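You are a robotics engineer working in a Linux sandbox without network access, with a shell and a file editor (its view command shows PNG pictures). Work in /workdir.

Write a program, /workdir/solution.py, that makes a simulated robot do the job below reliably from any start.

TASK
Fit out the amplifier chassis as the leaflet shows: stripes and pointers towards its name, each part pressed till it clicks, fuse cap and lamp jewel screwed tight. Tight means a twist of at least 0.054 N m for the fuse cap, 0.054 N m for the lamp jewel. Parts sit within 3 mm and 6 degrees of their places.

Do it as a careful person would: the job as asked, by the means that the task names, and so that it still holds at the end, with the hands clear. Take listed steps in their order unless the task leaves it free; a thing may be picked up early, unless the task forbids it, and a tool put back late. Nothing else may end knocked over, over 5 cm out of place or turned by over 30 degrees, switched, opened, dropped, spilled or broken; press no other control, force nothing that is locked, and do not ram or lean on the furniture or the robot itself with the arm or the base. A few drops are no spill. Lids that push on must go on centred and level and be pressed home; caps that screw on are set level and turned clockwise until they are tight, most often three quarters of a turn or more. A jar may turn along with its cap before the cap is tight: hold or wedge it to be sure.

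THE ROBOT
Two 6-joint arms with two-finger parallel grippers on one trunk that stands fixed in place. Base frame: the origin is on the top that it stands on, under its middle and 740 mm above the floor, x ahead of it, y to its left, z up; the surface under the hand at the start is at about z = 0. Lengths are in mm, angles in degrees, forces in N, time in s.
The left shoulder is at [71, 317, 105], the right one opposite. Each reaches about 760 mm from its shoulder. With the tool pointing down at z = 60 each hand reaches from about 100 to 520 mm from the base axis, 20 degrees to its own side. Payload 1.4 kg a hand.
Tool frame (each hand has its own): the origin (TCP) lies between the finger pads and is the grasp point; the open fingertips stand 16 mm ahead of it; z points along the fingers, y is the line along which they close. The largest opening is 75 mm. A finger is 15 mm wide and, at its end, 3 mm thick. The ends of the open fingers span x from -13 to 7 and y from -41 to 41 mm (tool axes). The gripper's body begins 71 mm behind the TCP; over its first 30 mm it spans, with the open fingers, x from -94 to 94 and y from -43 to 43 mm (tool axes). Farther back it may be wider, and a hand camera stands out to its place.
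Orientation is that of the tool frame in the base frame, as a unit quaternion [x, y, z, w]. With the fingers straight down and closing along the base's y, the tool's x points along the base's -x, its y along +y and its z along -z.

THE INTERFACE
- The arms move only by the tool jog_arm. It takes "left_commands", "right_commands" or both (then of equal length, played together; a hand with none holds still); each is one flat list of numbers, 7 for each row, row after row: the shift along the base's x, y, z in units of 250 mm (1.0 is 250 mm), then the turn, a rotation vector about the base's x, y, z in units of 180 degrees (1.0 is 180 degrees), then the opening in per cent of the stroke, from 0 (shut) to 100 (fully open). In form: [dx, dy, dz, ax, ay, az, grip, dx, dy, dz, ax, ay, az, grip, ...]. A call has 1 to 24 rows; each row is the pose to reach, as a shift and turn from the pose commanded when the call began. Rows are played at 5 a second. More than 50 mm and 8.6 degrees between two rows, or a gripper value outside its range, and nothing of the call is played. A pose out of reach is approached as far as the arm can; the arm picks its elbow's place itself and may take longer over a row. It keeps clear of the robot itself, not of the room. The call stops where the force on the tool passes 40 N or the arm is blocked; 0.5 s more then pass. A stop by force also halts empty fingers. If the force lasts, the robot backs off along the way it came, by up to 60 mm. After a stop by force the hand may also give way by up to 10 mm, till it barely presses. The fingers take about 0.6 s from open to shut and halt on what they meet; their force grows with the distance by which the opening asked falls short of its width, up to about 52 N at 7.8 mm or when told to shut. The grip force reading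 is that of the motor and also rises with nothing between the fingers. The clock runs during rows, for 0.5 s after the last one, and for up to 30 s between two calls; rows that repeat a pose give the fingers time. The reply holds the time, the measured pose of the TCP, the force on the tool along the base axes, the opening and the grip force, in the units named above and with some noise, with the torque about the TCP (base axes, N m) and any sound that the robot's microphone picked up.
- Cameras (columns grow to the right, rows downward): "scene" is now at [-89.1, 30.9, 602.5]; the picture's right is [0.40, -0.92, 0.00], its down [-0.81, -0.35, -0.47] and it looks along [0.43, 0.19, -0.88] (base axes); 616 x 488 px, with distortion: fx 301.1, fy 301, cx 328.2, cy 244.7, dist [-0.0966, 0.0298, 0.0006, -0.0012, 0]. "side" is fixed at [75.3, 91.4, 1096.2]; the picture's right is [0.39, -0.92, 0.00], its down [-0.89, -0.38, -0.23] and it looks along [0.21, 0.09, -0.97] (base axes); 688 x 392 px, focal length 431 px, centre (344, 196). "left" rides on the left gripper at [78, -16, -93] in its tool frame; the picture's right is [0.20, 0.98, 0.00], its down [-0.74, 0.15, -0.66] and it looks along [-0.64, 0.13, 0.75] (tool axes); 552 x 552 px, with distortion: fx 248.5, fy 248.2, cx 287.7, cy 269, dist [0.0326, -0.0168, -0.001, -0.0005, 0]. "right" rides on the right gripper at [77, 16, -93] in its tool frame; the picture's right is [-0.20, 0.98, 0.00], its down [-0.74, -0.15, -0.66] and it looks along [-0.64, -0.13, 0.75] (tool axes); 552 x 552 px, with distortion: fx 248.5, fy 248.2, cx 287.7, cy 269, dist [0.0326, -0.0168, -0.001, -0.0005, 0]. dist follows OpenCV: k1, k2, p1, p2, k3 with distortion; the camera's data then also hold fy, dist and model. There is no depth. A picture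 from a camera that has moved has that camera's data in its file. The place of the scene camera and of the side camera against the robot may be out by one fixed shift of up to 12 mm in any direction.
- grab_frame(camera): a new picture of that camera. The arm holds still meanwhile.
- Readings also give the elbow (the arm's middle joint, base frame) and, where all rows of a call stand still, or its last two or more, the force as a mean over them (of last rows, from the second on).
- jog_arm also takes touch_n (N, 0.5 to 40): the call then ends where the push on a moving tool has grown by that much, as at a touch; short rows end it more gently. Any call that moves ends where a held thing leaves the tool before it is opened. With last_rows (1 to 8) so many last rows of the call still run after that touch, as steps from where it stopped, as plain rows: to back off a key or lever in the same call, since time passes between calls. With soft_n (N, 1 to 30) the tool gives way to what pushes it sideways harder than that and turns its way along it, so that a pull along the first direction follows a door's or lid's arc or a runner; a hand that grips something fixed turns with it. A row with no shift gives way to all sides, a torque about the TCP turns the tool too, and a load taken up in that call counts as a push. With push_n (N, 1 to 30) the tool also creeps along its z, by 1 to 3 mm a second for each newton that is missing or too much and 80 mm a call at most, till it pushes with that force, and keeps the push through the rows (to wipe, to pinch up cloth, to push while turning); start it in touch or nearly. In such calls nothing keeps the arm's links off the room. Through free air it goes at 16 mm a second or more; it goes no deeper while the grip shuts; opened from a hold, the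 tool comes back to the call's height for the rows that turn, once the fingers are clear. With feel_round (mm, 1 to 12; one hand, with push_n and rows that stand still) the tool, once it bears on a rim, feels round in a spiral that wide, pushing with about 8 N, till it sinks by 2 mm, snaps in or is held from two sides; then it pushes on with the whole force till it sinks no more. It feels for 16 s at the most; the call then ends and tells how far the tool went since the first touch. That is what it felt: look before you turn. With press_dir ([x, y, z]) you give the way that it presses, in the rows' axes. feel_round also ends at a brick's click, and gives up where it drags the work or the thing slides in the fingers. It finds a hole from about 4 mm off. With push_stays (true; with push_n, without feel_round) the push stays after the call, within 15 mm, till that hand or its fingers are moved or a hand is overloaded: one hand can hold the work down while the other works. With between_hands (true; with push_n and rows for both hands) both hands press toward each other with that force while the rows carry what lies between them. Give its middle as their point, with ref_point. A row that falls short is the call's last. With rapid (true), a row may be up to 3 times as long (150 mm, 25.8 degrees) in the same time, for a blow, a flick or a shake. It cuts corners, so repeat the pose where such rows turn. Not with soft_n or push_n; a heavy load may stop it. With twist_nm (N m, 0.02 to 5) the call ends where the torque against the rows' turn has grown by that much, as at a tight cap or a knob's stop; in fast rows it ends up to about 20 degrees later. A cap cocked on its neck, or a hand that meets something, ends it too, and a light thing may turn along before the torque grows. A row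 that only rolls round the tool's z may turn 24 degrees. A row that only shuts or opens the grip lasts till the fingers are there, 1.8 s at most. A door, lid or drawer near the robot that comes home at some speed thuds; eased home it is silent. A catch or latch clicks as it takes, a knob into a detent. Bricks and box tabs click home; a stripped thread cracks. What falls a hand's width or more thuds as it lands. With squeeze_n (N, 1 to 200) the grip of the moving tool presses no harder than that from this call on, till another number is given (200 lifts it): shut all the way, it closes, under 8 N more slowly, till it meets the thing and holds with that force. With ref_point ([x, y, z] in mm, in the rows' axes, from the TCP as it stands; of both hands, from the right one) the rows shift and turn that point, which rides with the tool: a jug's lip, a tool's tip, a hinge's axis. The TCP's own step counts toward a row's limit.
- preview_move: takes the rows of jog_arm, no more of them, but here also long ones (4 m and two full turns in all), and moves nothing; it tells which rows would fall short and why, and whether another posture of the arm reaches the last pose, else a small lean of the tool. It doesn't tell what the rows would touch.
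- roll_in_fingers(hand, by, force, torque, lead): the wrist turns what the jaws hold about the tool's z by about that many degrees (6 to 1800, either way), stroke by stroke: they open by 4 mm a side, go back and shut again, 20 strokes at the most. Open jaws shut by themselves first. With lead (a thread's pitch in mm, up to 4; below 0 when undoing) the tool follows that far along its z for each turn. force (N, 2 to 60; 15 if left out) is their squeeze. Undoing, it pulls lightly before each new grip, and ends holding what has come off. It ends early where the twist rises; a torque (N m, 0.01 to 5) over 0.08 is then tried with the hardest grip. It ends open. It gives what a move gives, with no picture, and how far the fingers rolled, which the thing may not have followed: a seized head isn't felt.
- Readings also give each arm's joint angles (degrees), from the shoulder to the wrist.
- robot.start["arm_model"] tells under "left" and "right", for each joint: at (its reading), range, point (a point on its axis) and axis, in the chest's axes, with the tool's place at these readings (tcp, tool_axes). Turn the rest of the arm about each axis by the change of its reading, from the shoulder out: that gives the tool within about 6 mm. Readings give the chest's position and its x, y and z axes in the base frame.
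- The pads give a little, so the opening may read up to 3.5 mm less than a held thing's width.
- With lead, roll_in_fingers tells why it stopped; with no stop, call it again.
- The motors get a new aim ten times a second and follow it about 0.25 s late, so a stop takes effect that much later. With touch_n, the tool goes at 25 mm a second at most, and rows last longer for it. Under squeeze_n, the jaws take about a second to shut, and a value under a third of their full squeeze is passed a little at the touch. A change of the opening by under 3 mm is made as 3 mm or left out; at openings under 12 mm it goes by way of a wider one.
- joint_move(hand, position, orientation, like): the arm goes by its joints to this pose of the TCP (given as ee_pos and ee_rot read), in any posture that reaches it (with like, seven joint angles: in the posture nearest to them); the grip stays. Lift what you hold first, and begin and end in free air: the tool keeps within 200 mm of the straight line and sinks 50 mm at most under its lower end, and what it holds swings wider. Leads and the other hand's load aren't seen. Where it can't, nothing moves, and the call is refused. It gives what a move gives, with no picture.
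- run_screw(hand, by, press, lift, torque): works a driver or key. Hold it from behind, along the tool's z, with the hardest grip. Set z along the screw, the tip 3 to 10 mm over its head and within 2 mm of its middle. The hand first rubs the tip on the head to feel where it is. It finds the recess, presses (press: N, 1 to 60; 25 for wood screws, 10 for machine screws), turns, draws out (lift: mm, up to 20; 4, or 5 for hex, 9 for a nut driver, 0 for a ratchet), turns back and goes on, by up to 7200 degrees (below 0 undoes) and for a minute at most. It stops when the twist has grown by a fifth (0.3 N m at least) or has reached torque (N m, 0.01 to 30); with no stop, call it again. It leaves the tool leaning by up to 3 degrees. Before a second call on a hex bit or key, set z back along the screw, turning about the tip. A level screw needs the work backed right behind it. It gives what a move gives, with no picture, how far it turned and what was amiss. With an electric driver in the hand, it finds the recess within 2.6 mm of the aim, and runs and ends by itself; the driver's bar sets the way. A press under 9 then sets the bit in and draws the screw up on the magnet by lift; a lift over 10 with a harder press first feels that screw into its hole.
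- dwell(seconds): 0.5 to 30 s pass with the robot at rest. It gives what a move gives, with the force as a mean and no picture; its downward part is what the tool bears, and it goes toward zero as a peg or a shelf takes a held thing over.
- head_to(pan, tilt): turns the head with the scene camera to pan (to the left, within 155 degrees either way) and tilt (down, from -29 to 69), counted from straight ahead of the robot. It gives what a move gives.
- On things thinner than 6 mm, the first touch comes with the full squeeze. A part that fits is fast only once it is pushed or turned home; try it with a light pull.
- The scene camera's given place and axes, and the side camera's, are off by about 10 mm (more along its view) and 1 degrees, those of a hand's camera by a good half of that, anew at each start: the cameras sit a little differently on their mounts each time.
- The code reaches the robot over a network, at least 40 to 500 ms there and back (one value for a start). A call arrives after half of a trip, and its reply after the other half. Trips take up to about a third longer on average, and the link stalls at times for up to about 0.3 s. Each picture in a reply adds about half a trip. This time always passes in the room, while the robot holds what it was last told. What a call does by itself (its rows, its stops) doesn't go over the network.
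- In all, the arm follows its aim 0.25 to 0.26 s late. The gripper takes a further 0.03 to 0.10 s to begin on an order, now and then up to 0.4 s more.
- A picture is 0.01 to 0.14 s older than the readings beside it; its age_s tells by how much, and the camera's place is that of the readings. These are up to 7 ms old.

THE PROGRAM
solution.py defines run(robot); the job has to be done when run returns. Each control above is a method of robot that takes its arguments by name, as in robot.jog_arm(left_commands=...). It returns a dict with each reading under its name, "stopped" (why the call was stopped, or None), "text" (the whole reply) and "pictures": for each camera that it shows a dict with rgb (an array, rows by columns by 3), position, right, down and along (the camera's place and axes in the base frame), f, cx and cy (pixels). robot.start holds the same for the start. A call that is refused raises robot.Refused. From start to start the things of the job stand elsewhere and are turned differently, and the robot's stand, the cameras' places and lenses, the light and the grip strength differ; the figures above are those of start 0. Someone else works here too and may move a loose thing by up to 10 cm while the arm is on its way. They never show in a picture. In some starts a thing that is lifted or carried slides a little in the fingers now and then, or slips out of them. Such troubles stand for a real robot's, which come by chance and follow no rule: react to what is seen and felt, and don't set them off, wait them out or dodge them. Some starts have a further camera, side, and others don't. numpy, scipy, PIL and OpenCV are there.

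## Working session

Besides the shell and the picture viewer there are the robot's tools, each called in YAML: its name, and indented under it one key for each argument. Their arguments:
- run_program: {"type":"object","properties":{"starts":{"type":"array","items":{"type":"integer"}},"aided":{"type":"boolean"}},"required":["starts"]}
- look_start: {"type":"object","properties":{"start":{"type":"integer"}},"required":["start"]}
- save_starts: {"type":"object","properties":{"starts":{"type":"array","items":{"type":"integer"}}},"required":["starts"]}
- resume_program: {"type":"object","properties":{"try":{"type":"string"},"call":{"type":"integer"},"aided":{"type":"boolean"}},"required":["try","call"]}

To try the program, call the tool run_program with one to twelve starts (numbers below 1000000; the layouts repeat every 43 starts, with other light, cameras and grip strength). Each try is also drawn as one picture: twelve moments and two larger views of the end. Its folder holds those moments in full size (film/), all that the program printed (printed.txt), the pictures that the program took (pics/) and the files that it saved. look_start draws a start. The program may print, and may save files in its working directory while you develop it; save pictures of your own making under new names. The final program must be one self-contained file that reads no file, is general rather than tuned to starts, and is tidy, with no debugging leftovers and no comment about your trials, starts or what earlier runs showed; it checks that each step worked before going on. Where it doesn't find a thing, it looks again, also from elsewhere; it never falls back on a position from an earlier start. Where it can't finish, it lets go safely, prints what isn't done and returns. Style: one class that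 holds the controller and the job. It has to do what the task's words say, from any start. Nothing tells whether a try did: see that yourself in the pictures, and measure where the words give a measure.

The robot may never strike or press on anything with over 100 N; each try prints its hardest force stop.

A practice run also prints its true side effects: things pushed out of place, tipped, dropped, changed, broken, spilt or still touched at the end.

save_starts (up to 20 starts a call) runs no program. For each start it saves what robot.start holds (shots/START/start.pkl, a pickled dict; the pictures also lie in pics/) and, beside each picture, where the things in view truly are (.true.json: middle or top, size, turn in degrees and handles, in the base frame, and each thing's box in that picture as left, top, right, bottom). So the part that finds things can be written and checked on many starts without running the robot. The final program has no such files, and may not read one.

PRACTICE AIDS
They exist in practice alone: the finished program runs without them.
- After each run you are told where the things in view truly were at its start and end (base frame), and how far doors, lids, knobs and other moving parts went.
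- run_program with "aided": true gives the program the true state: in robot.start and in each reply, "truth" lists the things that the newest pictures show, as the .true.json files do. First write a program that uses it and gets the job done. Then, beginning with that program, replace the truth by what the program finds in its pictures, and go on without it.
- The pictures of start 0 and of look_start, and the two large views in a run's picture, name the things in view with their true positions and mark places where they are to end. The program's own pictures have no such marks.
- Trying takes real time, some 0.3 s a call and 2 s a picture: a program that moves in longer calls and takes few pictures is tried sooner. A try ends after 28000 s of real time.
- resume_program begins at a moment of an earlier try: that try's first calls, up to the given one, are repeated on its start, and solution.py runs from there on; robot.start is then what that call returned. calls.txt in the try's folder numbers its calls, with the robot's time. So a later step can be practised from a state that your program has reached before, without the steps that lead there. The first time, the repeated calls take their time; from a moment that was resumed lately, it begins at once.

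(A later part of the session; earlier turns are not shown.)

```bash
cd /workdir && ls && cat build.py && cat full.sh && cat src/j_job.py
```

```text
__pycache__
build.py
close.pkl
core.py
data.pkl
dev.py
devfit.py
devjob.py
ed.py
err.py
fake.py
fing.py
fm.pkl
full.sh
fuse.pkl
fuse2.pkl
held.pkl
hyp.pkl
kin0.py
knobs.pkl
lab.py
lg.sh
log.txt
lying.pkl
marks.py
mkclose.py
mkdata.py
mkfuse.py
mkheld.py
mkknob.py
mklying.py
mkpairs.py
mont.py
pairs.pkl
pics
poses6.pkl
prof.pkl
prof.py
prof2.py
rep0.pkl
rep1.pkl
res.sh
runs
rv.py
sfm.pkl
sfm.py
shots
show.sh
sm.sh
solution.py
src
src_v1
src_v2
src_v3
src_v4
src_v5
src_v6
src_v7
st
start0
stripes.pkl
t1.py
t10.py
t11.py
t12.py
t2.py
t20.py
t21.py
t22.py
t23.py
t24.py
t25.py
t26.py
t27.py
t28.py
t29.py
t3.py
t30.py
t31.py
t32.py
t33.py
t34.py
t35.py
t36.py
t37.py
t38.py
t4.py
t40.py
t41.py
t42.py
t43.py
t44.py
t45.py
t46.py
t47.py
t5.py
t50.py
t51.py
t52.py
t53.py
t54.py
t55.py
t56.py
t57.py
t58.py
t59.py
t6.py
t60.py
t61.py
t7.py
t8.py
t9.py
tab.py
tab2.py
tfuse.py
theld.py
theld2.log
theld2.py
tknob.py
tpairs.py
tplan.py
trep2.py
treplay.py
tstripe.py
v
views6.pkl
vis.py
import glob,sys
src=''.join(open(f).read() for f in sorted(glob.glob('/workdir/src/[a-y]_*.py')))
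open('/workdir/core.py','w').write(src)
if len(sys.argv)>1 and sys.argv[1]=='final':
    src=''.join(l for l in src.splitlines(True) if 'self.dbg' not in l)
    open('/workdir/solution.py','w').write(src+open('/workdir/src/z_run.py').read())
#!/bin/bash
cat > /workdir/solution.py <<F
import sys; sys.path.insert(0,'/workdir')
from devjob import *
def run(robot):
    A=Dev(robot)
    ${1:-pass}
    A.go(A.work)
F

    # ------------------------------------------------------------ the job

    def lay_out(self):
        """Lists the parts, their holders and their seats, the seats in the leaflet's order."""
        shapes = {name: make_shape(((0, 0), (radius, 0), (radius, height), (0, height)), (height,))
                  for name, (radius, height) in FIXTURES.items()}

        def fixture(name, x, y, z):
            return name and SimpleNamespace(name=name, kind=shapes[name], local=shift(x, y, z), sunk=0)

        for kind in self.kinds.values():
            for x, y, z in kind.seats:
                self.seats.append(make_spot("chassis", shift(x, y, z), kind.stem, fixture(kind.socket, x, y, 0), kind))
            for tray, x, y, z in kind.slots:
                holder = fixture(kind.holder, x, y, TRAY_FLOOR)
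                slot = make_spot(tray, shift(x, y, z), TRAY_FLOOR + holder.kind.height + 1 - z if holder else 0, holder)
                self.holders += [slot] if holder else []
                self.parts.append(SimpleNamespace(kind=kind, slot=slot, pose=None, turn_known=False, lost_at=[], rejected=[], tried=[]))

    def spot_chassis(self):
        """The chassis' rough pose from the scene camera; the head looks round if it doesn't show at once."""
        score, chassis = self.find_chassis(self.grab("scene"))
        for pan, tilt in product((20, 45, -10, 70, -40), (60, 50)):
            if score < 0.37:
                self.take_reply(self.robot.head_to(pan=pan, tilt=tilt))
                score, chassis = max((score, chassis), self.find_chassis(self.grab("scene")), key=lambda found: found[0])
        return chassis

    def survey(self):
        """Finds the chassis, calibrates both arms on it and finds the parts that are in their places on the trays."""
        self.forget()
        chassis = self.spot_chassis()
        self.set_landmark("chassis", chassis)
        for hand, side in HANDS.items():
            self.set_landmark(hand, chassis @ shift(0, -side * TRAY_OFFSET, -CHASSIS_TOP))
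        self.lay_out()
        self.unseen = [carry(chassis, box_points(*box, top, top, 1.3)) for *box, top in UNSEEN]
        for hand in HANDS:
            self.hand_view(hand)
            self.rise(hand, 45)
        views = []
        for hand, point, distance in SURVEY:
            for _ in range(3):
                try:
                    views.append(self.look_at(hand, carry(self.chassis, [point])[0], distance, views[-3:]))
                    break
                except Setback as setback:
                    print(setback)
        self.anchor_again(views)
        if any(sum(view.marks for view in views if view.hand == hand) < 8 for hand in HANDS):
            raise Setback("the hands' cameras do not find the chassis")
        self.unseen = []
        near = lambda part: [view for view in views if view.hand == part.slot.landmark][-5:]
        for part in self.parts:
            part.pose = self.where(part.slot)
            self.note_support(part)
        for part in self.parts:
            if not self.measure(part, near(part), 0.36):
                self.lose(part)
        self.surveyed = True
        for part in self.parts:
            if part.pose is None:
                self.locate(part, near(part))

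    def open_seats(self):
        """The empty seats of the first of the leaflet's steps that isn't done; within a step their order is free."""
        steps = ([seat for seat in self.seats if seat.kind.name in names and not seat.done] for names in LEAFLET)
        return next(filter(None, steps), [])

    def loose_parts(self):
        return [part for part in self.parts if not is_seated(part)]

    def advance(self, seats):
        """Makes one move towards filling one of these seats."""
        self.recover()
        for part in self.loose_parts():
            if part.pose is None:
                self.locate(part)
        for part in self.loose_parts():
            if any(part.kind is seat.kind for seat in seats) and is_upright(part.pose):
                if part.spot and part.spot.final and part.kind.screwed:
                    return self.screw(part)
                if part.kind.pointed and not part.inspected:
                    part.inspected = True
                    self.inspect(part)
        move = self.choose_move(seats)
        if move is None:
            for part in self.loose_parts():
                if part.kind is seats[0].kind:
                    part.rejected += [middle(part)] if part.trusted else []
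                    self.lose(part)
            raise Setback(f"no hand can bring a {seats[0].kind.name} to its place")
        self.pick(move)
        self.put(move.hand, move.spot, move.yaw, move.retreat)
        self.check(move.part, move.hand)

    def check(self, part, hand):
        """Looks whether a part that was just let go has stayed, unless a click has told so."""
        if not (is_seated(part) and part.kind.push):
            self.take_reply(self.robot.dwell(seconds=0.5))
            if not self.measure(part, [self.steady_view(hand)]) and not is_seated(part):
                self.lose(part)
                raise Setback(f"a {part.kind.name} did not stay where it was put")

    def unseat(self):
        """Notes that a part has come out of its seat again: the one that is nearest to a hand."""
        seated = [part for part in self.parts if part.kind.push and is_seated(part)]
        if seated:
            part = min(seated, key=lambda part: min(np.linalg.norm((part.pose - self.tool(hand))[:2, 3]) for hand in HANDS))
            part.spot.done = False
            self.lose(part)

    def recover(self):
        """After a setback: draws the hands clear, and puts down what they still hold."""
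        for hand in HANDS:
            part = self.held[hand]
            if part is not None and not self.holds(hand):
                self.held[hand], part.pose = None, self.tool(hand) @ part.in_hand
                self.lose(part)
            self.back_out(hand)
            if self.held[hand] is not None:
                self.set_aside(hand)

    def persist(self, action, finished, tries):
        """Repeats an action till it has done its work; setbacks make the plans vary."""
        for _ in range(tries):
            if finished():
                break
            try:
                action()
                self.doubt /= 2
            except Setback as setback:
                print(setback)
                self.doubt = min(self.doubt + 1.5, 8)
                for side in HANDS if self.surveyed else ():
                    self.set_landmark(side, self.place(side))
        return finished()

    def withdraw(self):
        self.recover()
        for hand in HANDS:
            self.travel(hand, PARKED)

    def fit_out(self):
        filled = lambda: sum(seat.done for seat in self.seats)
        for count in range(filled() + 1, len(self.seats) + 1):
            if not self.persist(lambda: self.advance(self.open_seats()), lambda: filled() >= count, MOST_MOVES):
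                break
        self.persist(self.withdraw, lambda: all(map(self.is_parked, HANDS)) and not any(self.held.values()), 6)

    def work(self):
        if self.persist(self.survey, lambda: self.surveyed, 3):
            self.fit_out()
        missing = [seat.kind.name for seat in self.seats if not seat.done]
        print("not fitted: " + ", ".join(missing) if missing else "the chassis is fitted out")
```

```bash
cd /workdir && cat devjob.py && cat src/z_run.py && cat src/a_head.py && wc -l src/*
```

```text
"""development subclass: logs, compares with the truth, writes checkpoints"""
import sys; sys.path.insert(0,'/workdir')
from core import *
import core,pickle,time,traceback,os,glob
np.set_printoptions(precision=1,suppress=True,linewidth=200)
HT=dict(zip(KINDS,(74,88,98,58,64,32,20,25,20)))
class Proxy:
    def __init__(s,robot,n=0): s.r=robot;s.n=n;s.start=robot.start;s.Refused=robot.Refused
    def __getattr__(s,k):
        f=getattr(s.r,k)
        def call(**a):
            s.n+=1
            return f(**a)
        return call
def f1(a): return '['+' '.join(f'{x:.1f}' for x in np.ravel(a))+']'
class Dev(AmplifierFitter):
    SKIP=('robot','reply','log','file','t0','truth','stop_after')
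    def __init__(s,robot,n=0):
        s.setup();super().__init__(Proxy(robot,n))
    def setup(s):
        s.log=[];s.t0=time.process_time();s.truth=None;s.file=open('log.txt','w',buffering=1);s.stop_after=None
    def say(s,*a): print(f'{s.robot.n:4d} {s.reply["time_s"]:5.0f}s',*a,file=s.file)
    def grab(s,camera):
        r=s.robot.grab_frame(camera=camera);v=s.make_view(r['pictures'][camera]);v.truth=s.truth=r.get('truth');v.camera=camera;v.call=s.robot.n
        return v
    def locate(s,part,views=()):
        s.say('LOCATE',part.kind.name,f1(carry(inverse(s.chassis),[part.lost_at[-1][:3,3]])));super().locate(part,views)
    def best_match(s,part,*a):
        r=super().best_match(part,*a);s.say('  match',s.describe(part,r) if r is not None else None);return r
    def steady_view(s,h):
        v=super().steady_view(h);s.keep(v);return v
    def keep(s,v):
        w={k:x for k,x in vars(v).items() if k not in('gradients','grey','rgb','free','tints','open')}
        w['places']=list(s.places);w['parts']=[(p.kind.name,p.pose,getattr(p,'sunk',0)) for p in s.parts];s.log.append(w)
    def W(s):
        c=s.chassis[:3,3];return s.chassis@shift(-(290 if c[0]<315 else 340),-round(c[1]/50)*50,-50)
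    def true_of(s,part,pose=None):
        pose=part.pose if pose is None else pose
        ts=[t for t in s.truth or () if t['name']==part.kind.name]
        if not ts or pose is None: return None
        c=carry(pose,[(0,0,HT[part.kind.name]/2)])[0]
        t=min(ts,key=lambda t:np.linalg.norm(carry(s.W(),[t['centre']])[0]-c))
        return t,c-carry(s.W(),[t['centre']])[0]
    def describe(s,part,pose=None):
        pose=part.pose if pose is None else pose
        if pose is None: return 'nowhere'
        L=inverse(s.chassis)@pose;tilt=np.degrees(np.arccos(min(1,L[2,2])))
        out=f'{part.kind.name} at {f1(L[:3,3])} yaw {heading(L[:3,0]):.1f} tilt {tilt:.1f}'
        t=s.true_of(part,pose)
        if t: out+=(f' head {heading(L[:3,2]):.0f}' if tilt>20 else '')+f' | err {f1(t[1])} true yaw {wrapped(t[0]["yaw"]+90):.0f} tilt {t[0]["tilt"]} foot {t[0]["foot_top_z"][0]-50:.0f}'
        return out
    def play(s,h,joints,**o):
        try: super().play(h,joints,**o)
        finally:
            if getattr(s,'gaps',None) is not None: s.gaps.append((s.read[h]-s.links(h,np.array(joints)[-1])[-1])[:3,3])
            for l in s.reply['text'].split('\n'):
                if 'heard' in l or 'slid' in l or 'left the' in l: s.say('   !',l[:150])
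    def settle(s,hand,*a):
        s.gaps=[]
        try: super().settle(hand,*a)
        finally:
            if len(s.gaps)>2: s.say('  settle',*map(f1,s.gaps),'q',f1(s.joints(hand)))
            s.gaps=None
    def judge(s,part,pose,views):
        r=super().judge(part,pose,views);s.last_sure='%.2f %.2f'%r[1:];return r
    def measure(s,part,views,*a):
        ok=super().measure(part,views,*a);s.say('  measure',ok,s.last_sure,s.describe(part),'known' if part.turn_known else '','marks',views[-1].marks,'wob',f1(to_step(views[-1].wobble)));return ok
    def measure_held(s,hand,view,striped):
        p=s.held[hand];g=p.in_hand
        try: super().measure_held(hand,view,striped)
        finally: s.say('  held',s.describe(p),'sup %.2f %.2f apart %.1f'%s.dbg[:3],'SLID '+f1(to_step(inverse(g)@p.in_hand)) if np.abs((g-p.in_hand)[:3,3]).max()>0.1 else '','marks',view.marks,'wob',f1(to_step(view.wobble)))
    def plan_move(s,part,seat):
        t=time.process_time();m=super().plan_move(part,seat)
        if m:
            g=m.grasp;s.say(' plan',part.kind.name,f1((inverse(s.chassis)@part.pose)[:3,3]),f'{m.hand} cost {m.cost:.1f} tilt {np.degrees(np.arccos(-g[2,2])):.0f} az {heading(g[:3,1])-90:.0f} h {g[2,3]:.0f} yaw {m.yaw}','final' if m.spot.final else 'via '+f1((inverse(s.chassis)@s.where(m.spot))[:3,3]),f'{time.process_time()-t:.1f}s')
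        else: s.say(' plan',part.kind.name,'NONE',f'{time.process_time()-t:.1f}s')
        return m
    def pick(s,m):
        s.say('PICK',m.hand,s.describe(m.part));super().pick(m);s.say('  opening',s.reply[m.hand+'_opening'])
    def put(s,hand,spot,yaw,retreat):
        p=s.held[hand];d=getattr(s,'drops',{}).get(p.kind.name)
        if d:
            n=d.pop(0);goal=s.joints_for(hand,shift(0,0,spot.sunk+24)@s.where(spot)@turn('z',yaw)@inverse(p.in_hand))
            rows=s.spaced(hand,np.vstack([s.aimed_joints(hand),s.route(hand,goal,s.obstacles(hand))]),35)[:n]
            s.play(hand,rows);s.say('DROP',p.kind.name,f1((inverse(s.chassis)@s.tool(hand)@p.in_hand)[:3,3]))
            try: s.set_opening(hand,p.kind.opening)
            finally: s.opening[hand]=0;s.set_opening(hand,0)
            raise Setback('dropped on purpose')
        s.say('PUT',f1((inverse(s.chassis)@s.where(spot))[:3,3]),f'yaw {yaw:.0f}');super().put(hand,spot,yaw,retreat)
    def lower(s,hand,tool,top,bottom):
        r=super().lower(hand,tool,top,bottom);s.say('  lower',f1(s.foot_gap(hand,s.held[hand],tool)),'F',f1(s.reply[hand+'_contact_force']));return r
    def feel_height(s,hand,spot,tool):
        r=super().feel_height(hand,spot,tool);s.say('  felt %.1f'%(r-tool[2,3]));return r
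    def foot_gap(s,hand,part,tool):
        r=super().foot_gap(hand,part,tool)
        if sys._getframe(1).f_code.co_name=='press': s.say('    gap',f1(r),'F',f1(s.reply[hand+'_contact_force']))
        return r
    def press(s,hand,part,tool):
        if getattr(s,'weak',0) and s.held[hand] and part.kind.holder is None: return False
        r=super().press(hand,part,tool);s.say('  press',r,f1(super().foot_gap(hand,part,tool)));return r
    def sight_goal(s,hand,spot,yaw):
        s.dbg_holder=None;r=super().sight_goal(hand,spot,yaw)
        if s.dbg_holder is not None: s.say('  holder %.2f'%s.dbg_holder,spot.landmark)
        return r
    def set_opening(s,h,o,**k):
        if o>0 and sys._getframe(1).f_code.co_name=='screw': s.say('   stroke',f1(np.array(sys._getframe(1).f_locals.get('moments',[]))*100),'z',f1((inverse(s.chassis)@s.tool(h))[:3,3]),'open',s.reply[h+'_opening'])
        return super().set_opening(h,o,**k)
    def advance(s,seats):
        seat=seats[0]
        pickle.dump({k:x for k,x in vars(s).items() if k not in s.SKIP},open(f'ck{s.robot.n}.pkl','wb'))
        s.say('=== seat',next(k for k,x in enumerate(s.seats) if x is seat),seat.kind.name,f'cpu {time.process_time()-s.t0:.0f}')
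        if s.stop_after is not None and s.seats[s.stop_after].done: raise SystemExit
        try: super().advance(seats)
        except Setback as e:
            s.say('SETBACK',e);s.count=getattr(s,'count',0)+1
            if s.count>getattr(s,'most',8): raise SystemExit
            raise
    def go(s,what):
        try: what()
        except SystemExit: s.say('exit')
        except Exception: s.say(traceback.format_exc());print(traceback.format_exc()[-600:])
        finally:
            s.say('done',sum(x.done for x in s.seats),f'cpu {time.process_time()-s.t0:.0f}');print('done',sum(x.done for x in s.seats))
            pickle.dump(s.log,open('views.pkl','wb'))
def rundir(run,start=None): return sorted(glob.glob(f'/workdir/runs/{run:03d}_start{"*" if start is None else start}'))[0]
def restored(run,call,robot=None,start=None):
    A=Dev.__new__(Dev);A.setup();vars(A).update(pickle.load(open(f'{rundir(run,start)}/ck{call}.pkl','rb')))
    for n,k in A.kinds.items(): vars(k).update(vars(make_kind(n,KINDS[n])))
    A.doubt=getattr(A,'doubt',0);A.trim=getattr(A,'trim',{h:np.zeros(6) for h in HANDS});A.clicked=False
    for p in A.parts:
        p.inspected=getattr(p,'inspected',False);p.trusted=getattr(p,'trusted',False);p.lay=getattr(p,'lay',False);p.rejected=getattr(p,'rejected',[]);p.tried=getattr(p,'tried',[]);p.shaky=getattr(p,'shaky',p.lay)
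        if not hasattr(p,'lost_at'): p.lost_at=[] if getattr(p,'last',None) is None or p.pose is not None else [p.last]
    for h in A.holders+A.seats:
        if h.fixture: h.fixture.sunk=0
    if robot: A.robot=Proxy(robot,call);A.reply=robot.start
    else: A.robot=SimpleNamespace(n=call);A.reply={'time_s':0};A.file=sys.stdout
    return A


def run(robot):
    AmplifierFitter(robot).work()
"""Fits out the valve amplifier chassis as the leaflet shows."""
import re
from itertools import product
from types import SimpleNamespace

import cv2
import numpy as np
from PIL import Image, ImageDraw, ImageFont
from scipy.linalg import block_diag
from scipy.optimize import least_squares
from scipy.spatial.transform import Rotation

HANDS = {"left": -1, "right": 1}

Setback = RuntimeError
    15 src/a_head.py
    73 src/b_const.py
   109 src/b_kinds.py
   488 src/c_math.py
   222 src/d_class.py
   139 src/e_plan.py
   287 src/f_see.py
   375 src/g_find.py
   151 src/h_move.py
   272 src/i_hand.py
   156 src/j_job.py
     4 src/z_run.py
  2291 total
```

```bash
cd /workdir && cat src/b_const.py src/b_kinds.py src/d_class.py
```

```text
# ---------------------------------------------------------------- the robot (mm, degrees)

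OPEN = 75.0
TCP_OFFSET = (44.0, 0.0, 166.3)
# Calibration of an arm: six joint offsets, the step from the camera's nominal tool frame to the
# true one, how far joints 2 to 5 sag for each metre of lever that the hand's weight has, the base's step.
CALIBRATION_MEAN = np.array([0.0] * 12 + [0.9, 0.9, 5.4, 3.3] + [0.0, 0.0, 0.0, 0.0, -0.8])
CALIBRATION_SPREAD = np.array([2.0] * 6 + [5.0] * 3 + [0.6] * 3 + [0.5, 0.6, 1.5, 1.5] + [12.0] * 3 + [0.5, 0.6])
# What the calibration leaves unexplained at the TCP, mostly play in the joints.
WOBBLE = np.array([0.6, 0.6, 0.4, 0.2, 0.2, 0.2])
# A fading shake of all joints leaves them in the middle of their friction.
SHAKE = np.outer([0.6, 0.6, -0.5, -0.5, 0.4, 0.4, -0.3, -0.3, 0.2, 0.2, -0.1, -0.1, 0, 0], [1, 1, -1, 1, 1, 1])
# A slight wobble of all joints lets a part that is being lowered find its socket.
DITHER = np.array([0.3, 0.3, -0.4, 0.7, 0.6, 0.4])
# How far each joint gives way (degrees for each N m).
GIVE = np.degrees(1 / np.array([80, 80, 80, 10, 10, 10]))
# Outline of the finger on the camera's side and of the other one: tool x, depth behind the pad, tool z.
FINGER_OUTLINES = (
    np.array([(-53.4, 2.5, -37.9), (-17.5, 0, 1), (-4.9, 0, 15.2), (5.4, 0, 15), (5, 2.9, 16.8),
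              (5.3, 7.8, -11.2), (5.1, 25, -51.9)]),
    np.array([(-53.9, 2.4, -37.5), (-18.1, 0, 2), (-5.6, 0, 16), (4.6, 0, 16.1), (5.6, 2.4, 16),
              (5.6, 7.3, -11.2), (5.5, 22.6, -47.8), (4.2, 24.4, -59.8)]))
FINGER_ROOT = np.array([(6, 0, -17), (6, 4, -63), (6, 27, -63), (-62, 3, -57)])
# Cuts through a finger: tool z, its far edge's x, its thickness at the near and at the far edge.
FINGER_CUTS = np.array([(16, -5, 3, 3), (2, -18, 6, 4), (-14, -30, 9, 6), (-26, -42, 14, 9), (-38, -57, 20, 14),
                        (-45, -76, 23, 20), (-48, -94, 25, 24), (-62, -94, 27, 25)])
# The fingers' rail, the camera's boom, the camera and the wrist: from and to along tool x, y and z.
HAND_BOXES = ((-94, 8, -43, 43, -80, -56), (-16, 60, -22, 22, -108, -88), (60, 96, -34, 34, -112, -72),
              (-125, 37, -81, 81, -195, -137))
PALM = ((-94, 0, -56), (8, 0, -56), (8, 0, -88), (60, 0, -88), (60, 0, -72), (96, 0, -72))
# The plate under an arm: from and to along x and y.
BASE_PLATE = (-45, 45, -110, 110)
AZIMUTHS = np.arange(0, 360, 10)
FINGER_GAP = 12.0
PARKED = np.array([-70.0, -15.0, 95.0, 70.0, 90.0, 0.0])

# ---------------------------------------------------------------- the map of heights

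MAP_CORNER = np.array([-300.0, -1000.0])
MAP_CELL = 2.0
MAP_SHAPE = (650, 1000)
MARGINS = np.array([0, 2, 4, 6, 10, 14, 20, 28])

# ---------------------------------------------------------------- the chassis (origin: middle of its top)

CHASSIS_TOP = 50.0
MARK_PITCH = 0.5
# Pin holes of a socket: radius of their ring, radius of a hole, their angles.
PIN_RINGS = {"octal": (8.73, 1.3, 22.5 + 45 * np.arange(8)), "noval": (5.95, 1.0, 36 * np.arange(-4, 5))}
# Names and sockets that a camera finds its place by: what, where, width, height.
MARKS = (
    ("FILTER", (43.0, 31.27, 0), 30.7, 6.6), ("FILTER", (43.0, -30.7, 0), 30.7, 6.6),
    ("RECT", (-28.92, 107.6, 0), 23.6, 6.3), ("POWER", (-28.83, 40.05, 0), 31.2, 6.2),
    ("POWER", (-28.83, -27.9, 0), 31.2, 6.2), ("FUSE 2A", (-24.85, -83.02, 0), 31.0, 5.6),
    ("PILOT", (-36.9, -128.2, 0), 25.6, 6.4), ("PRE 1", (-91.03, 122.76, 0), 25.8, 6.5),
    ("PRE 2", (-90.87, 70.04, 0), 25.4, 6.5), ("PRE 3", (-90.9, 17.9, 0), 25.0, 6.4),
    ("GAIN", (-90.9, -31.7, 0), 21.2, 6.2), ("TONE", (-90.85, -77.45, 0), 23.8, 6.4),
    ("LEVEL", (-90.87, -123.9, 0), 29.0, 6.6),
    *(("octal", (x, y, 14), 22, 21) for x, y in ((72, 31), (72, -31), (0, 108), (0, 40), (0, -28))),
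    *(("noval", (-70, y, 11), 17, 16) for y in (122, 70, 18)))

# The chassis' box and transformers, the trays and the bin beside them: from and to along x and y, top.
FURNITURE = ((-109, 109, -148, 148, 0), (42, 102, 72, 142, 56), (42, 102, -142, -72, 56), (-170, 160, -760, -462, 25))
TRAY_HALF = (129.8, 135.1)
TRAY_OFFSET = 310.0
TRAY_FLOOR = 5.0
TRAY_RIM = 12.7
TRAY_EDGE = 2.0
# The chassis' colour in units of the trays' grey.
CHASSIS_SHADE = 0.83
# Sockets and holders: radius and height.
FIXTURES = {"octal": (17.4, 13.3), "noval": (11, 11), "ring": (9, 12.3), "post": (6.8, 20), "lamp": (6.5, 17),
            "shaft": (3, 15)}

# ---------------------------------------------------------------- the parts (origin: foot; stripe and pointer face -x)

TINTS = ("dark", "smoky", "blue", "red", "cream", "yellow", "glinting", "streaked")
OCTAL_FOOT = ((0, 0), (3.9, 0), (3.9, 14))
STRIPE_WIDTH = 4.4
# profile: radius and height; rims: heights of its sharp edges; stripe: radius, from and to which height;
# pointer: it has a dark line on its top; paints: radius, from and to which height, tint;
# lying_paints: those that it shows when it lies, if others; faint: its paints are easily mistaken for the furniture's;
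# mouth: a radius that is dark at its open foot and light at its top;
# grips: heights to take it at; depth: how far ahead of the TCP it is held; bare: the fingertips stay above this height;
# stem: how deep it sits in its socket; rest: how far above its seat it stays unless pressed or screwed;
# clarity: how well its outline shows; blur: by how much a wrong pose may by chance fit a picture of it better than the right one;
# push: what presses it home (N); slots: where it waits (tray, x, y, height); seats: where it goes on the chassis.
KINDS = {
    "filter capacitor": dict(
        profile=(*OCTAL_FOOT, (16, 14), (16, 21), (16.4, 21.1), (16.4, 73), (15.6, 74.8), (12.5, 76.2), (0, 76.2)),
        rims=(14, 21, 76.2), stripe=(16.5, 14.6, 70),
        paints=((16, 14, 18, "dark"), (16, 28, 70, "blue")), blur=0.04,
        grips=(37, 50, 64), side_grips=(27, 39, 52, 66), depth=0, bare=15, squeeze=40,
        holder="octal", socket="octal", stem=14, rest=7.5, push=20,
        slots=[("left", 0, y, 7) for y in (-80, 80)], seats=[(72, -31, 0), (72, 31, 0)]),
    "power valve": dict(
        profile=(*OCTAL_FOOT, (15.9, 14), (15.9, 36.8), (14.6, 36.9), (14.6, 79), (13.2, 83.4), (7.8, 89.2), (0, 91.8)),
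        rims=(14, 36.8), stripe=(16.1, 14.3, 34.7),
        paints=((15, 16, 34, "dark"), (8, 44, 76, "dark")), blur=0.06,
        grips=(56, 70), side_grips=(26, 48, 60, 72), depth=0, bare=37, squeeze=30,
        holder="octal", socket="octal", stem=14, rest=7.5, push=26,
        slots=[("left", 77, y, 7) for y in (-80, 0)], seats=[(0, -28, 0), (0, 40, 0)]),
    "rectifier valve": dict(
        profile=(*OCTAL_FOOT, (16.2, 14), (16.2, 36.8), (14.1, 36.9), (17.2, 47.4), (19.6, 63), (18.2, 70.6),
                 (13.5, 80.6), (12.9, 89), (10, 93.8), (0, 99)),
        rims=(14, 36.8), stripe=(16.4, 14.4, 34.8),
        paints=((16, 16, 34, "red"), (8, 46, 70, "dark")), blur=0.06,
        grips=(63,), side_grips=(25, 63, 84), depth=0, bare=15, squeeze=30,
        holder="octal", socket="octal", stem=14, rest=7.5, push=26,
        slots=[("left", 77, 80, 7)], seats=[(0, 108, 0)]),
    "preamp valve": dict(
        profile=((0, 0), (6, 0), (6, 9), (10.6, 9), (10.6, 47), (9, 50.8), (1.2, 55.5), (1.1, 59), (0, 59)),
        rims=(), stripe=(10.8, 9.7, 42.9),
        paints=((6, 20, 46, "dark"), (7, 14, 48, "glinting")), blur=0.12,
        grips=(28, 38), side_grips=(18, 29, 40), depth=0, bare=10, squeeze=30,
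        holder="noval", socket="noval", stem=9, rest=6, push=20,
        slots=[("left", -77, y, 9) for y in (-80, 0, 80)], seats=[(-70, y, 2) for y in (18, 70, 122)]),
    "valve shield": dict(
        profile=((0, 1), (12.8, 1), (12.8, 13), (12.8, 14.6), (12.8, 52.4), (12.8, 54), (12.8, 65.6), (5.6, 65.6), (0, 65.6)),
        rims=(13, 14.6, 52.4, 54, 65.6), stripe=None,
        paints=((12, 6, 56, "smoky"), (0, 65.6, 65.6, "dark")), faint=True, blur=0.05,
        lying_paints=((12, 6, 60, "streaked"), (12, 1, 1, "glinting"), (10, 65, 65, "glinting"), (8, 1, 1, "dark")), mouth=8.5,
        grips=(38, 52), side_grips=(20, 38, 56), depth=0, bare=2, squeeze=60,
        holder=None, socket=None, stem=62, rest=3.5, push=26,
        slots=[("right", 77, y, 5) for y in (80, 0, -80)], seats=[(-70, y, -1.5) for y in (122, 70, 18)]),
    "glass fuse": dict(
        profile=((0, 0), (2.9, 0), (2.9, 33), (0, 33)),
        rims=(33,), stripe=None,
        paints=((1, 28, 31, "glinting"), (1, 2, 5, "glinting"), (1, 29, 32, "glinting")), faint=True, clarity=0.7, blur=0.22,
        grips=(28,), side_grips=(16, 27), depth=11, bare=22, squeeze=25,
        holder="ring", socket="post", stem=20.5, rest=0, push=0,
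        slots=[("right", -77, 80, 5)], seats=[(-4, -83, 0)]),
    "lamp jewel": dict(
        profile=((0, 0), (10.6, 0), (10.6, 17.7), (8.9, 20), (0, 20)),
        rims=(17.7,), stripe=None,
        paints=((8, 12, 19, "red"),), blur=0.05,
        grips=(11,), side_grips=(10,), depth=7, bare=1.5, squeeze=25,
        holder=None, socket="lamp", stem=16, rest=3, push=0,
        slots=[("right", -77, -80, 5)], seats=[(-16, -128, 1)]),
    "fuse cap": dict(
        profile=((0, 0), (11.1, 0), (11.1, 21.7), (8.6, 24.4), (0, 24.4)),
        rims=(21.7,), stripe=None,
        paints=((10, 5, 22, "dark"),), blur=0.06,
        grips=(14,), side_grips=(12,), depth=5, bare=2, squeeze=25,
        holder=None, socket="post", stem=8.5, rest=3, push=0,
        slots=[("right", -77, 0, 5)], seats=[(-4, -83, 12)]),
    "control knob": dict(
        profile=((0, 0), (13.5, 0), (13.5, 4), (10, 4), (10, 19.9), (0, 19.9)),
        rims=(4, 19.9), stripe=None, pointer=True,
        paints=((9, 6, 19, "cream"),), blur=0.05,
        grips=(15.5,), side_grips=(13,), depth=7.5, bare=6.5, squeeze=40,
        holder=None, socket="shaft", stem=15, rest=4.3, push=20,
        slots=[("right", 0, y, 5) for y in (80, 0, -80)], seats=[(-70, y, 0) for y in (-32, -78, -124)]),
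}

# ---------------------------------------------------------------- the job

LEAFLET = (("filter capacitor",), ("power valve", "rectifier valve"), ("preamp valve",), ("valve shield",),
           ("glass fuse",), ("lamp jewel", "fuse cap"), ("control knob",))
# The first views: hand, what it looks at (in the chassis' frame), from how far.
SURVEY = (("right", (-30, -70, 0), 190), ("right", (-30, -70, 0), 190), ("right", (0, -290, -30), 210),
          ("right", (30, -310, -30), 210), ("right", (-20, -330, -30), 210),
          ("left", (-30, 50, 0), 190), ("left", (-30, 50, 0), 190), ("left", (0, 290, -20), 220),
          ("left", (30, 330, -20), 220), ("left", (40, 430, -30), 220), ("left", (0, 440, -30), 220))
# What the hands keep clear of till they have seen the parts: from and to along x and y, top.
UNSEEN = ((-160, 170, 150, 560, 62), (-130, 130, -445, -175, 25))
RISE = 12.0
# How far ahead of the TCP a part may be held that is taken from the side.
SIDE_DEPTHS = (7, 11.5)
# What a move costs more that ends in a stopover, in which the hand's camera does not see the part's stripe,
# or whose grasp is much like one that has just failed.
DETOUR, BLIND, FAILED = 6.0, 3.0, 6.0
# The cost of a move from which on it pays to take a neighbour out of the way first.
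AWKWARD = 40.0
# How far (mm, degrees) the command may lie beyond the tool in a push; any further, and the arm counts as blocked.
MOST_LEAD = np.array([135, 25])
# Where a part is tried, in turn, round the place where its socket is seen: along the camera's sight and across it.
PECKS = ((0, 0), (1.8, 0), (-1.8, 0), (0, 1.5), (0, -1.5), (3.5, 0), (-3.5, 0))
# The twist beyond that of the loose thread at which a cap counts as tight (N m).
TIGHT = 0.1
MOST_TURNS = 5
MOST_MOVES = 24

class AmplifierFitter:
    """The controller of both arms and the job that they do."""

    def __init__(self, robot):
        self.robot = robot
        self.reply = robot.start
        self.base, self.limits, self.mount = {}, {}, {}
        for hand in HANDS:
            model = robot.start["arm_model"][hand]
            self.base[hand] = np.add(robot.start["chest position"], [*model["point"][0][:2], model["point"][1][2]])
            self.limits[hand] = np.delete(model["range"], 2, 0).T
        self.read = {hand: self.read_pose(hand) for hand in HANDS}
        self.aim = dict(self.read)
        self.trim = {hand: np.zeros(6) for hand in HANDS}
        self.opening = dict.fromkeys(HANDS, OPEN)
        self.held = dict.fromkeys(HANDS)
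        self.mark_pictures = [mark_picture(name, width, height) for name, _, width, height in MARKS]
        self.kinds = {name: make_kind(name, facts) for name, facts in KINDS.items()}
        self.rng = np.random.default_rng(0)
        self.clicked, self.doubt = False, 0.0
        self.forget()

    def forget(self):
        """Clears all that the cameras have told."""
        self.calibration = {hand: CALIBRATION_MEAN.copy() for hand in HANDS}
        self.greys = {hand: [] for hand in HANDS}
        self.finger_fix, self.fixes, self.landmark, self.places = {}, [], {}, []
        self.parts, self.seats, self.holders, self.unseen = [], [], [], []
        self.surveyed = False

    def place(self, name):
        """Pose of the chassis or of the tray on a hand's side."""
        return self.places[self.landmark[name]]

    @property
    def chassis(self):
        return self.place("chassis")

    # ------------------------------------------------------------ kinematics

    def links(self, hand, joints):
        """Frames of shoulder, elbow, wrist pitch, wrist yaw and tool for joint angles (... x 6)."""
        side = HANDS[hand]
        q = np.moveaxis(joints, -1, 0)
        shoulder = shift(*self.base[hand]) @ turn("z", side * q[0]) @ shift(20, 0, 0) @ turn("y", q[1])
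        elbow = shoulder @ shift(0, 0, 264) @ turn("y", q[2])
        pitch = elbow @ shift(-60, 0, 245) @ turn("y", q[3])
        yaw = pitch @ shift(0, 0, 74) @ turn("x", side * (q[4] - 90))
        return shoulder, elbow, pitch, yaw, yaw @ turn("z", side * q[5]) @ shift(*TCP_OFFSET)

    def solve(self, hand, tool):
        """Joint angles at which an ideal arm has this tool pose; NaN where it is too far away."""
        side = HANDS[hand]
        wrist = tool[..., :3, 3] - tool[..., :3, :3] @ TCP_OFFSET - self.base[hand]
        swing = heading(wrist)
        local = turn("z", -swing) @ tool
        pitch = np.arctan2(local[..., 0, 2], local[..., 2, 2]) % (2 * np.pi)
        out = np.hypot(wrist[..., 0], wrist[..., 1]) - 20 - 74 * np.sin(pitch)
        up = wrist[..., 2] - 74 * np.cos(pitch)
        forearm = np.hypot(60, 245)
        cosine = (out ** 2 + up ** 2 - 264 ** 2 - forearm ** 2) / (2 * 264 * forearm)
        bend = np.arccos(np.where(np.abs(cosine) < 1, cosine, np.nan))
        shoulder = np.arctan2(out, up) - np.arctan2(forearm * np.sin(bend), 264 + forearm * cosine)
        elbow = bend + np.arctan2(60, 245)
        yaw = np.pi / 2 - side * np.arcsin(np.clip(local[..., 1, 2], -1, 1))
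        roll = side * np.arctan2(local[..., 1, 0], local[..., 1, 1])
        return np.degrees(np.stack([side * np.radians(swing), shoulder, elbow, pitch - shoulder - elbow, yaw, roll], -1))

    def levers(self, hand, joints, point):
        """The torque (N m) in each joint for each newton that acts downward on a point of the tool."""
        shoulder, elbow, pitch, yaw, tool = self.links(hand, joints)
        point = (tool[..., :3, :3] * np.asarray(point)[..., None, :]).sum(-1) + tool[..., :3, 3]
        torques = [(np.cross(point - frame[..., :3, 3], [0, 0, -1e-3]) * frame[..., :3, axis]).sum(-1)
                   for frame, axis in ((shoulder, 1), (elbow, 1), (pitch, 1), (yaw, 0), (yaw, 2))]
        return np.stack([0 * torques[0], *torques], -1) * [1, 1, 1, 1, HANDS[hand], HANDS[hand]]

    def strain(self, hand, joints, pushing):
        """Which share of the allowed lead a push takes that aims at other joint angles than the arm has."""
        gap = inverse(self.links(hand, joints)[-1]) @ self.links(hand, pushing)[-1]
        angle = np.degrees(np.arccos(np.clip((np.trace(gap, axis1=-2, axis2=-1) - 2) / 2, -1, 1)))
        return np.maximum(np.linalg.norm(gap[..., :3, 3], axis=-1) / MOST_LEAD[0], angle / MOST_LEAD[1])

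    def joint_errors(self, hand, joints, calibration):
        """By how much the joints truly stand beyond what they read."""
        return calibration[:6] + self.levers(hand, joints, (-44, 0, -86)) * [0, *calibration[12:16], 0]

    def true_tool(self, hand, joints, calibration=None):
        calibration = self.calibration[hand] if calibration is None else calibration
        tool = self.links(hand, joints + self.joint_errors(hand, joints, calibration))[-1]
        return self.base_step(hand, calibration) @ tool

    def base_step(self, hand, calibration):
        lean = turn("x", calibration[19]) @ turn("y", calibration[20])
        pivot = self.base[hand] + [300, 0, 0]
        return shift(*pivot + calibration[16:19]) @ lean @ shift(*-pivot)

    def joints_for(self, hand, tool):
        """Joint readings at which the tool truly has this pose."""
        ideal = self.solve(hand, inverse(self.base_step(hand, self.calibration[hand])) @ tool)
        joints = ideal - self.calibration[hand][:6]
        for _ in range(2):
            joints = ideal - self.joint_errors(hand, joints, self.calibration[hand])
        return joints

    def joint_range(self, hand):
        """The readings between which the joints may be told to stand and truly can."""
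        offsets = self.calibration[hand][:6]
        return self.limits[hand] - [offsets.clip(None, 0), offsets.clip(0)]

    def joint_room(self, hand, joints):
        """Degrees to the nearest end of a joint; a nearly straight elbow counts as one."""
        low, high = self.joint_range(hand)
        room = np.minimum(np.minimum(joints - low, high - joints).min(-1), (joints[..., 2] - 30) / 2)
        return np.nan_to_num(room, nan=-99.0)

    def joints(self, hand):
        return self.solve(hand, self.read[hand])

    def tool(self, hand):
        return self.true_tool(hand, self.joints(hand))

    def camera_mount(self, hand, calibration=None):
        calibration = self.calibration[hand] if calibration is None else calibration
        return inverse(to_pose(calibration[6:12])) @ self.mount[hand]

    # ------------------------------------------------------------ moving

    def read_pose(self, hand):
        pose = self.links(hand, np.delete(self.reply[hand + "_joint angles"], 2))[-1]
        pose[:3, 3] = self.reply[hand + "_ee_pos"]
        return pose

    def take_reply(self, reply):
        self.reply = reply
        self.read = {hand: self.read_pose(hand) for hand in HANDS}
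        for sound in re.findall("snap|click|pop", "".join(re.findall("heard:.*", reply["text"]))):
            if sound == "pop" and not (self.clicked and any(self.held.values())):
                self.unseat()
            self.clicked = sound != "pop"
        return reply

    def play(self, hand, joints, **options):
        """Plays rows of joint readings."""
        poses = self.links(hand, np.array(joints) + self.trim[hand])[-1]
        if not np.isfinite(poses).all():
            raise Setback(f"the {hand} arm does not reach that far")
        for first in range(0, len(poses), 24):
            rows, aim = poses[first:first + 24], self.aim[hand]
            turns = Rotation.from_matrix(rows[:, :3, :3] @ aim[:3, :3].T).as_rotvec() / np.pi
            grip = np.full((len(rows), 1), 100 * self.opening[hand] / OPEN)
            commands = np.hstack([(rows[:, :3, 3] - aim[:3, 3]) / 250, turns, grip]).ravel().tolist()
            try:
                reply = self.take_reply(self.robot.jog_arm(**{hand + "_commands": commands}, **options))
            except self.robot.Refused as refusal:
                raise Setback(f"a move of the {hand} arm was refused: {refusal}") from None
            self.aim[hand] = rows[-1]
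            short = re.search(r"out of reach.*?row (\d+)(.*short by ([\d.]+) mm)?", reply["text"])
            if reply["stopped"]:
                self.aim[hand] = self.read[hand]
                raise Setback(f"the {hand} arm was stopped: {reply['stopped']}")
            if short:
                before, wanted = [aim, *rows][int(short[1]) - 1:int(short[1]) + 1]
                step = to_step(inverse(before) @ wanted)
                reached = 1 - float(short[3] or 0) / (np.linalg.norm(step[:3]) + 1e-6)
                self.aim[hand] = before @ to_pose(step * max(reached, 0))
                raise Setback(f"the {hand} arm fell short: {short[0]}")

    def aimed_joints(self, hand):
        """The joint angles that the arm is told to hold."""
        return self.solve(hand, self.aim[hand]) - self.trim[hand]

    def spaced(self, hand, path, stride):
        """Rows along a path of joint angles that are at most a stride (mm) and 7 degrees apart and ease in and out."""
        fine = np.concatenate([np.linspace(a, b, 40, endpoint=False) for a, b in zip(path, path[1:])] + [path[-1:]])
        poses = self.links(hand, fine)[-1]
        steps = to_step(inverse(poses[:-1]) @ poses[1:])
        cost = np.maximum(np.linalg.norm(steps[:, :3], axis=1) / stride, np.linalg.norm(steps[:, 3:], axis=1) / 7)
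        cost = np.concatenate([[0], np.cumsum(cost + 1e-9)])
        ease = np.minimum(1, np.minimum(np.arange(1, 200), 3) / 3)
        count = int(np.ceil(cost[-1])) + 2
        pace = np.minimum(ease[:count], ease[:count][::-1]) if count < 200 else np.ones(count)
        marks = np.cumsum(pace) / pace.sum() * cost[-1]
        return np.stack([np.interp(marks, cost, column) for column in fine.T], 1)

    def straight(self, hand, start, goal):
        """Joint readings along the straight line between two true tool poses."""
        step = to_step(inverse(start) @ goal)
        return self.joints_for(hand, start @ to_pose(np.linspace(0, 1, 7)[:, None] * step))

    def follow(self, hand, path, stride=30):
        rows = self.spaced(hand, np.vstack([self.aimed_joints(hand), path]), stride)
        self.play(hand, [*rows, rows[-1]])

    def glide(self, hand, goal, stride=15):
        """Moves the tool straight to a true pose."""
        start = self.true_tool(hand, self.aimed_joints(hand))
        path = self.straight(hand, start, goal)[1:]
        if not np.isfinite(path).all():
            raise Setback(f"the {hand} arm does not reach that far")
        self.follow(hand, path, stride)

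    def settle(self, hand, tolerance=0.9):
        """Shakes off the joints' friction and makes up for a load, so that the free tool stands where it should."""
        joints, trim, gaps = self.aimed_joints(hand), self.trim[hand], []
        for _ in range(3):
            self.play(hand, joints + SHAKE)
            gaps.append((self.read[hand] - self.links(hand, joints)[-1])[:3, 3] * [1, 1, 0.5])
            if np.linalg.norm(gaps[-1]) < tolerance:
                return
            self.trim[hand] = self.trim[hand] + (joints - self.joints(hand)) * (1 if np.linalg.norm(gaps[-1]) > 3 else 0.6)
        stuck = np.linalg.norm(np.mean(gaps[1:], 0))
        if stuck > 1.3:
            self.trim[hand] = trim
            self.follow(hand, [joints])
        if stuck > 2.8:
            raise Setback(f"the {hand} hand is caught on something")

    def set_opening(self, hand, opening, **options):
        self.opening[hand] = float(np.clip(opening, 0, OPEN))
        self.play(hand, [self.aimed_joints(hand)] * 3, **options)
        return self.reply[hand + "_opening"]
```

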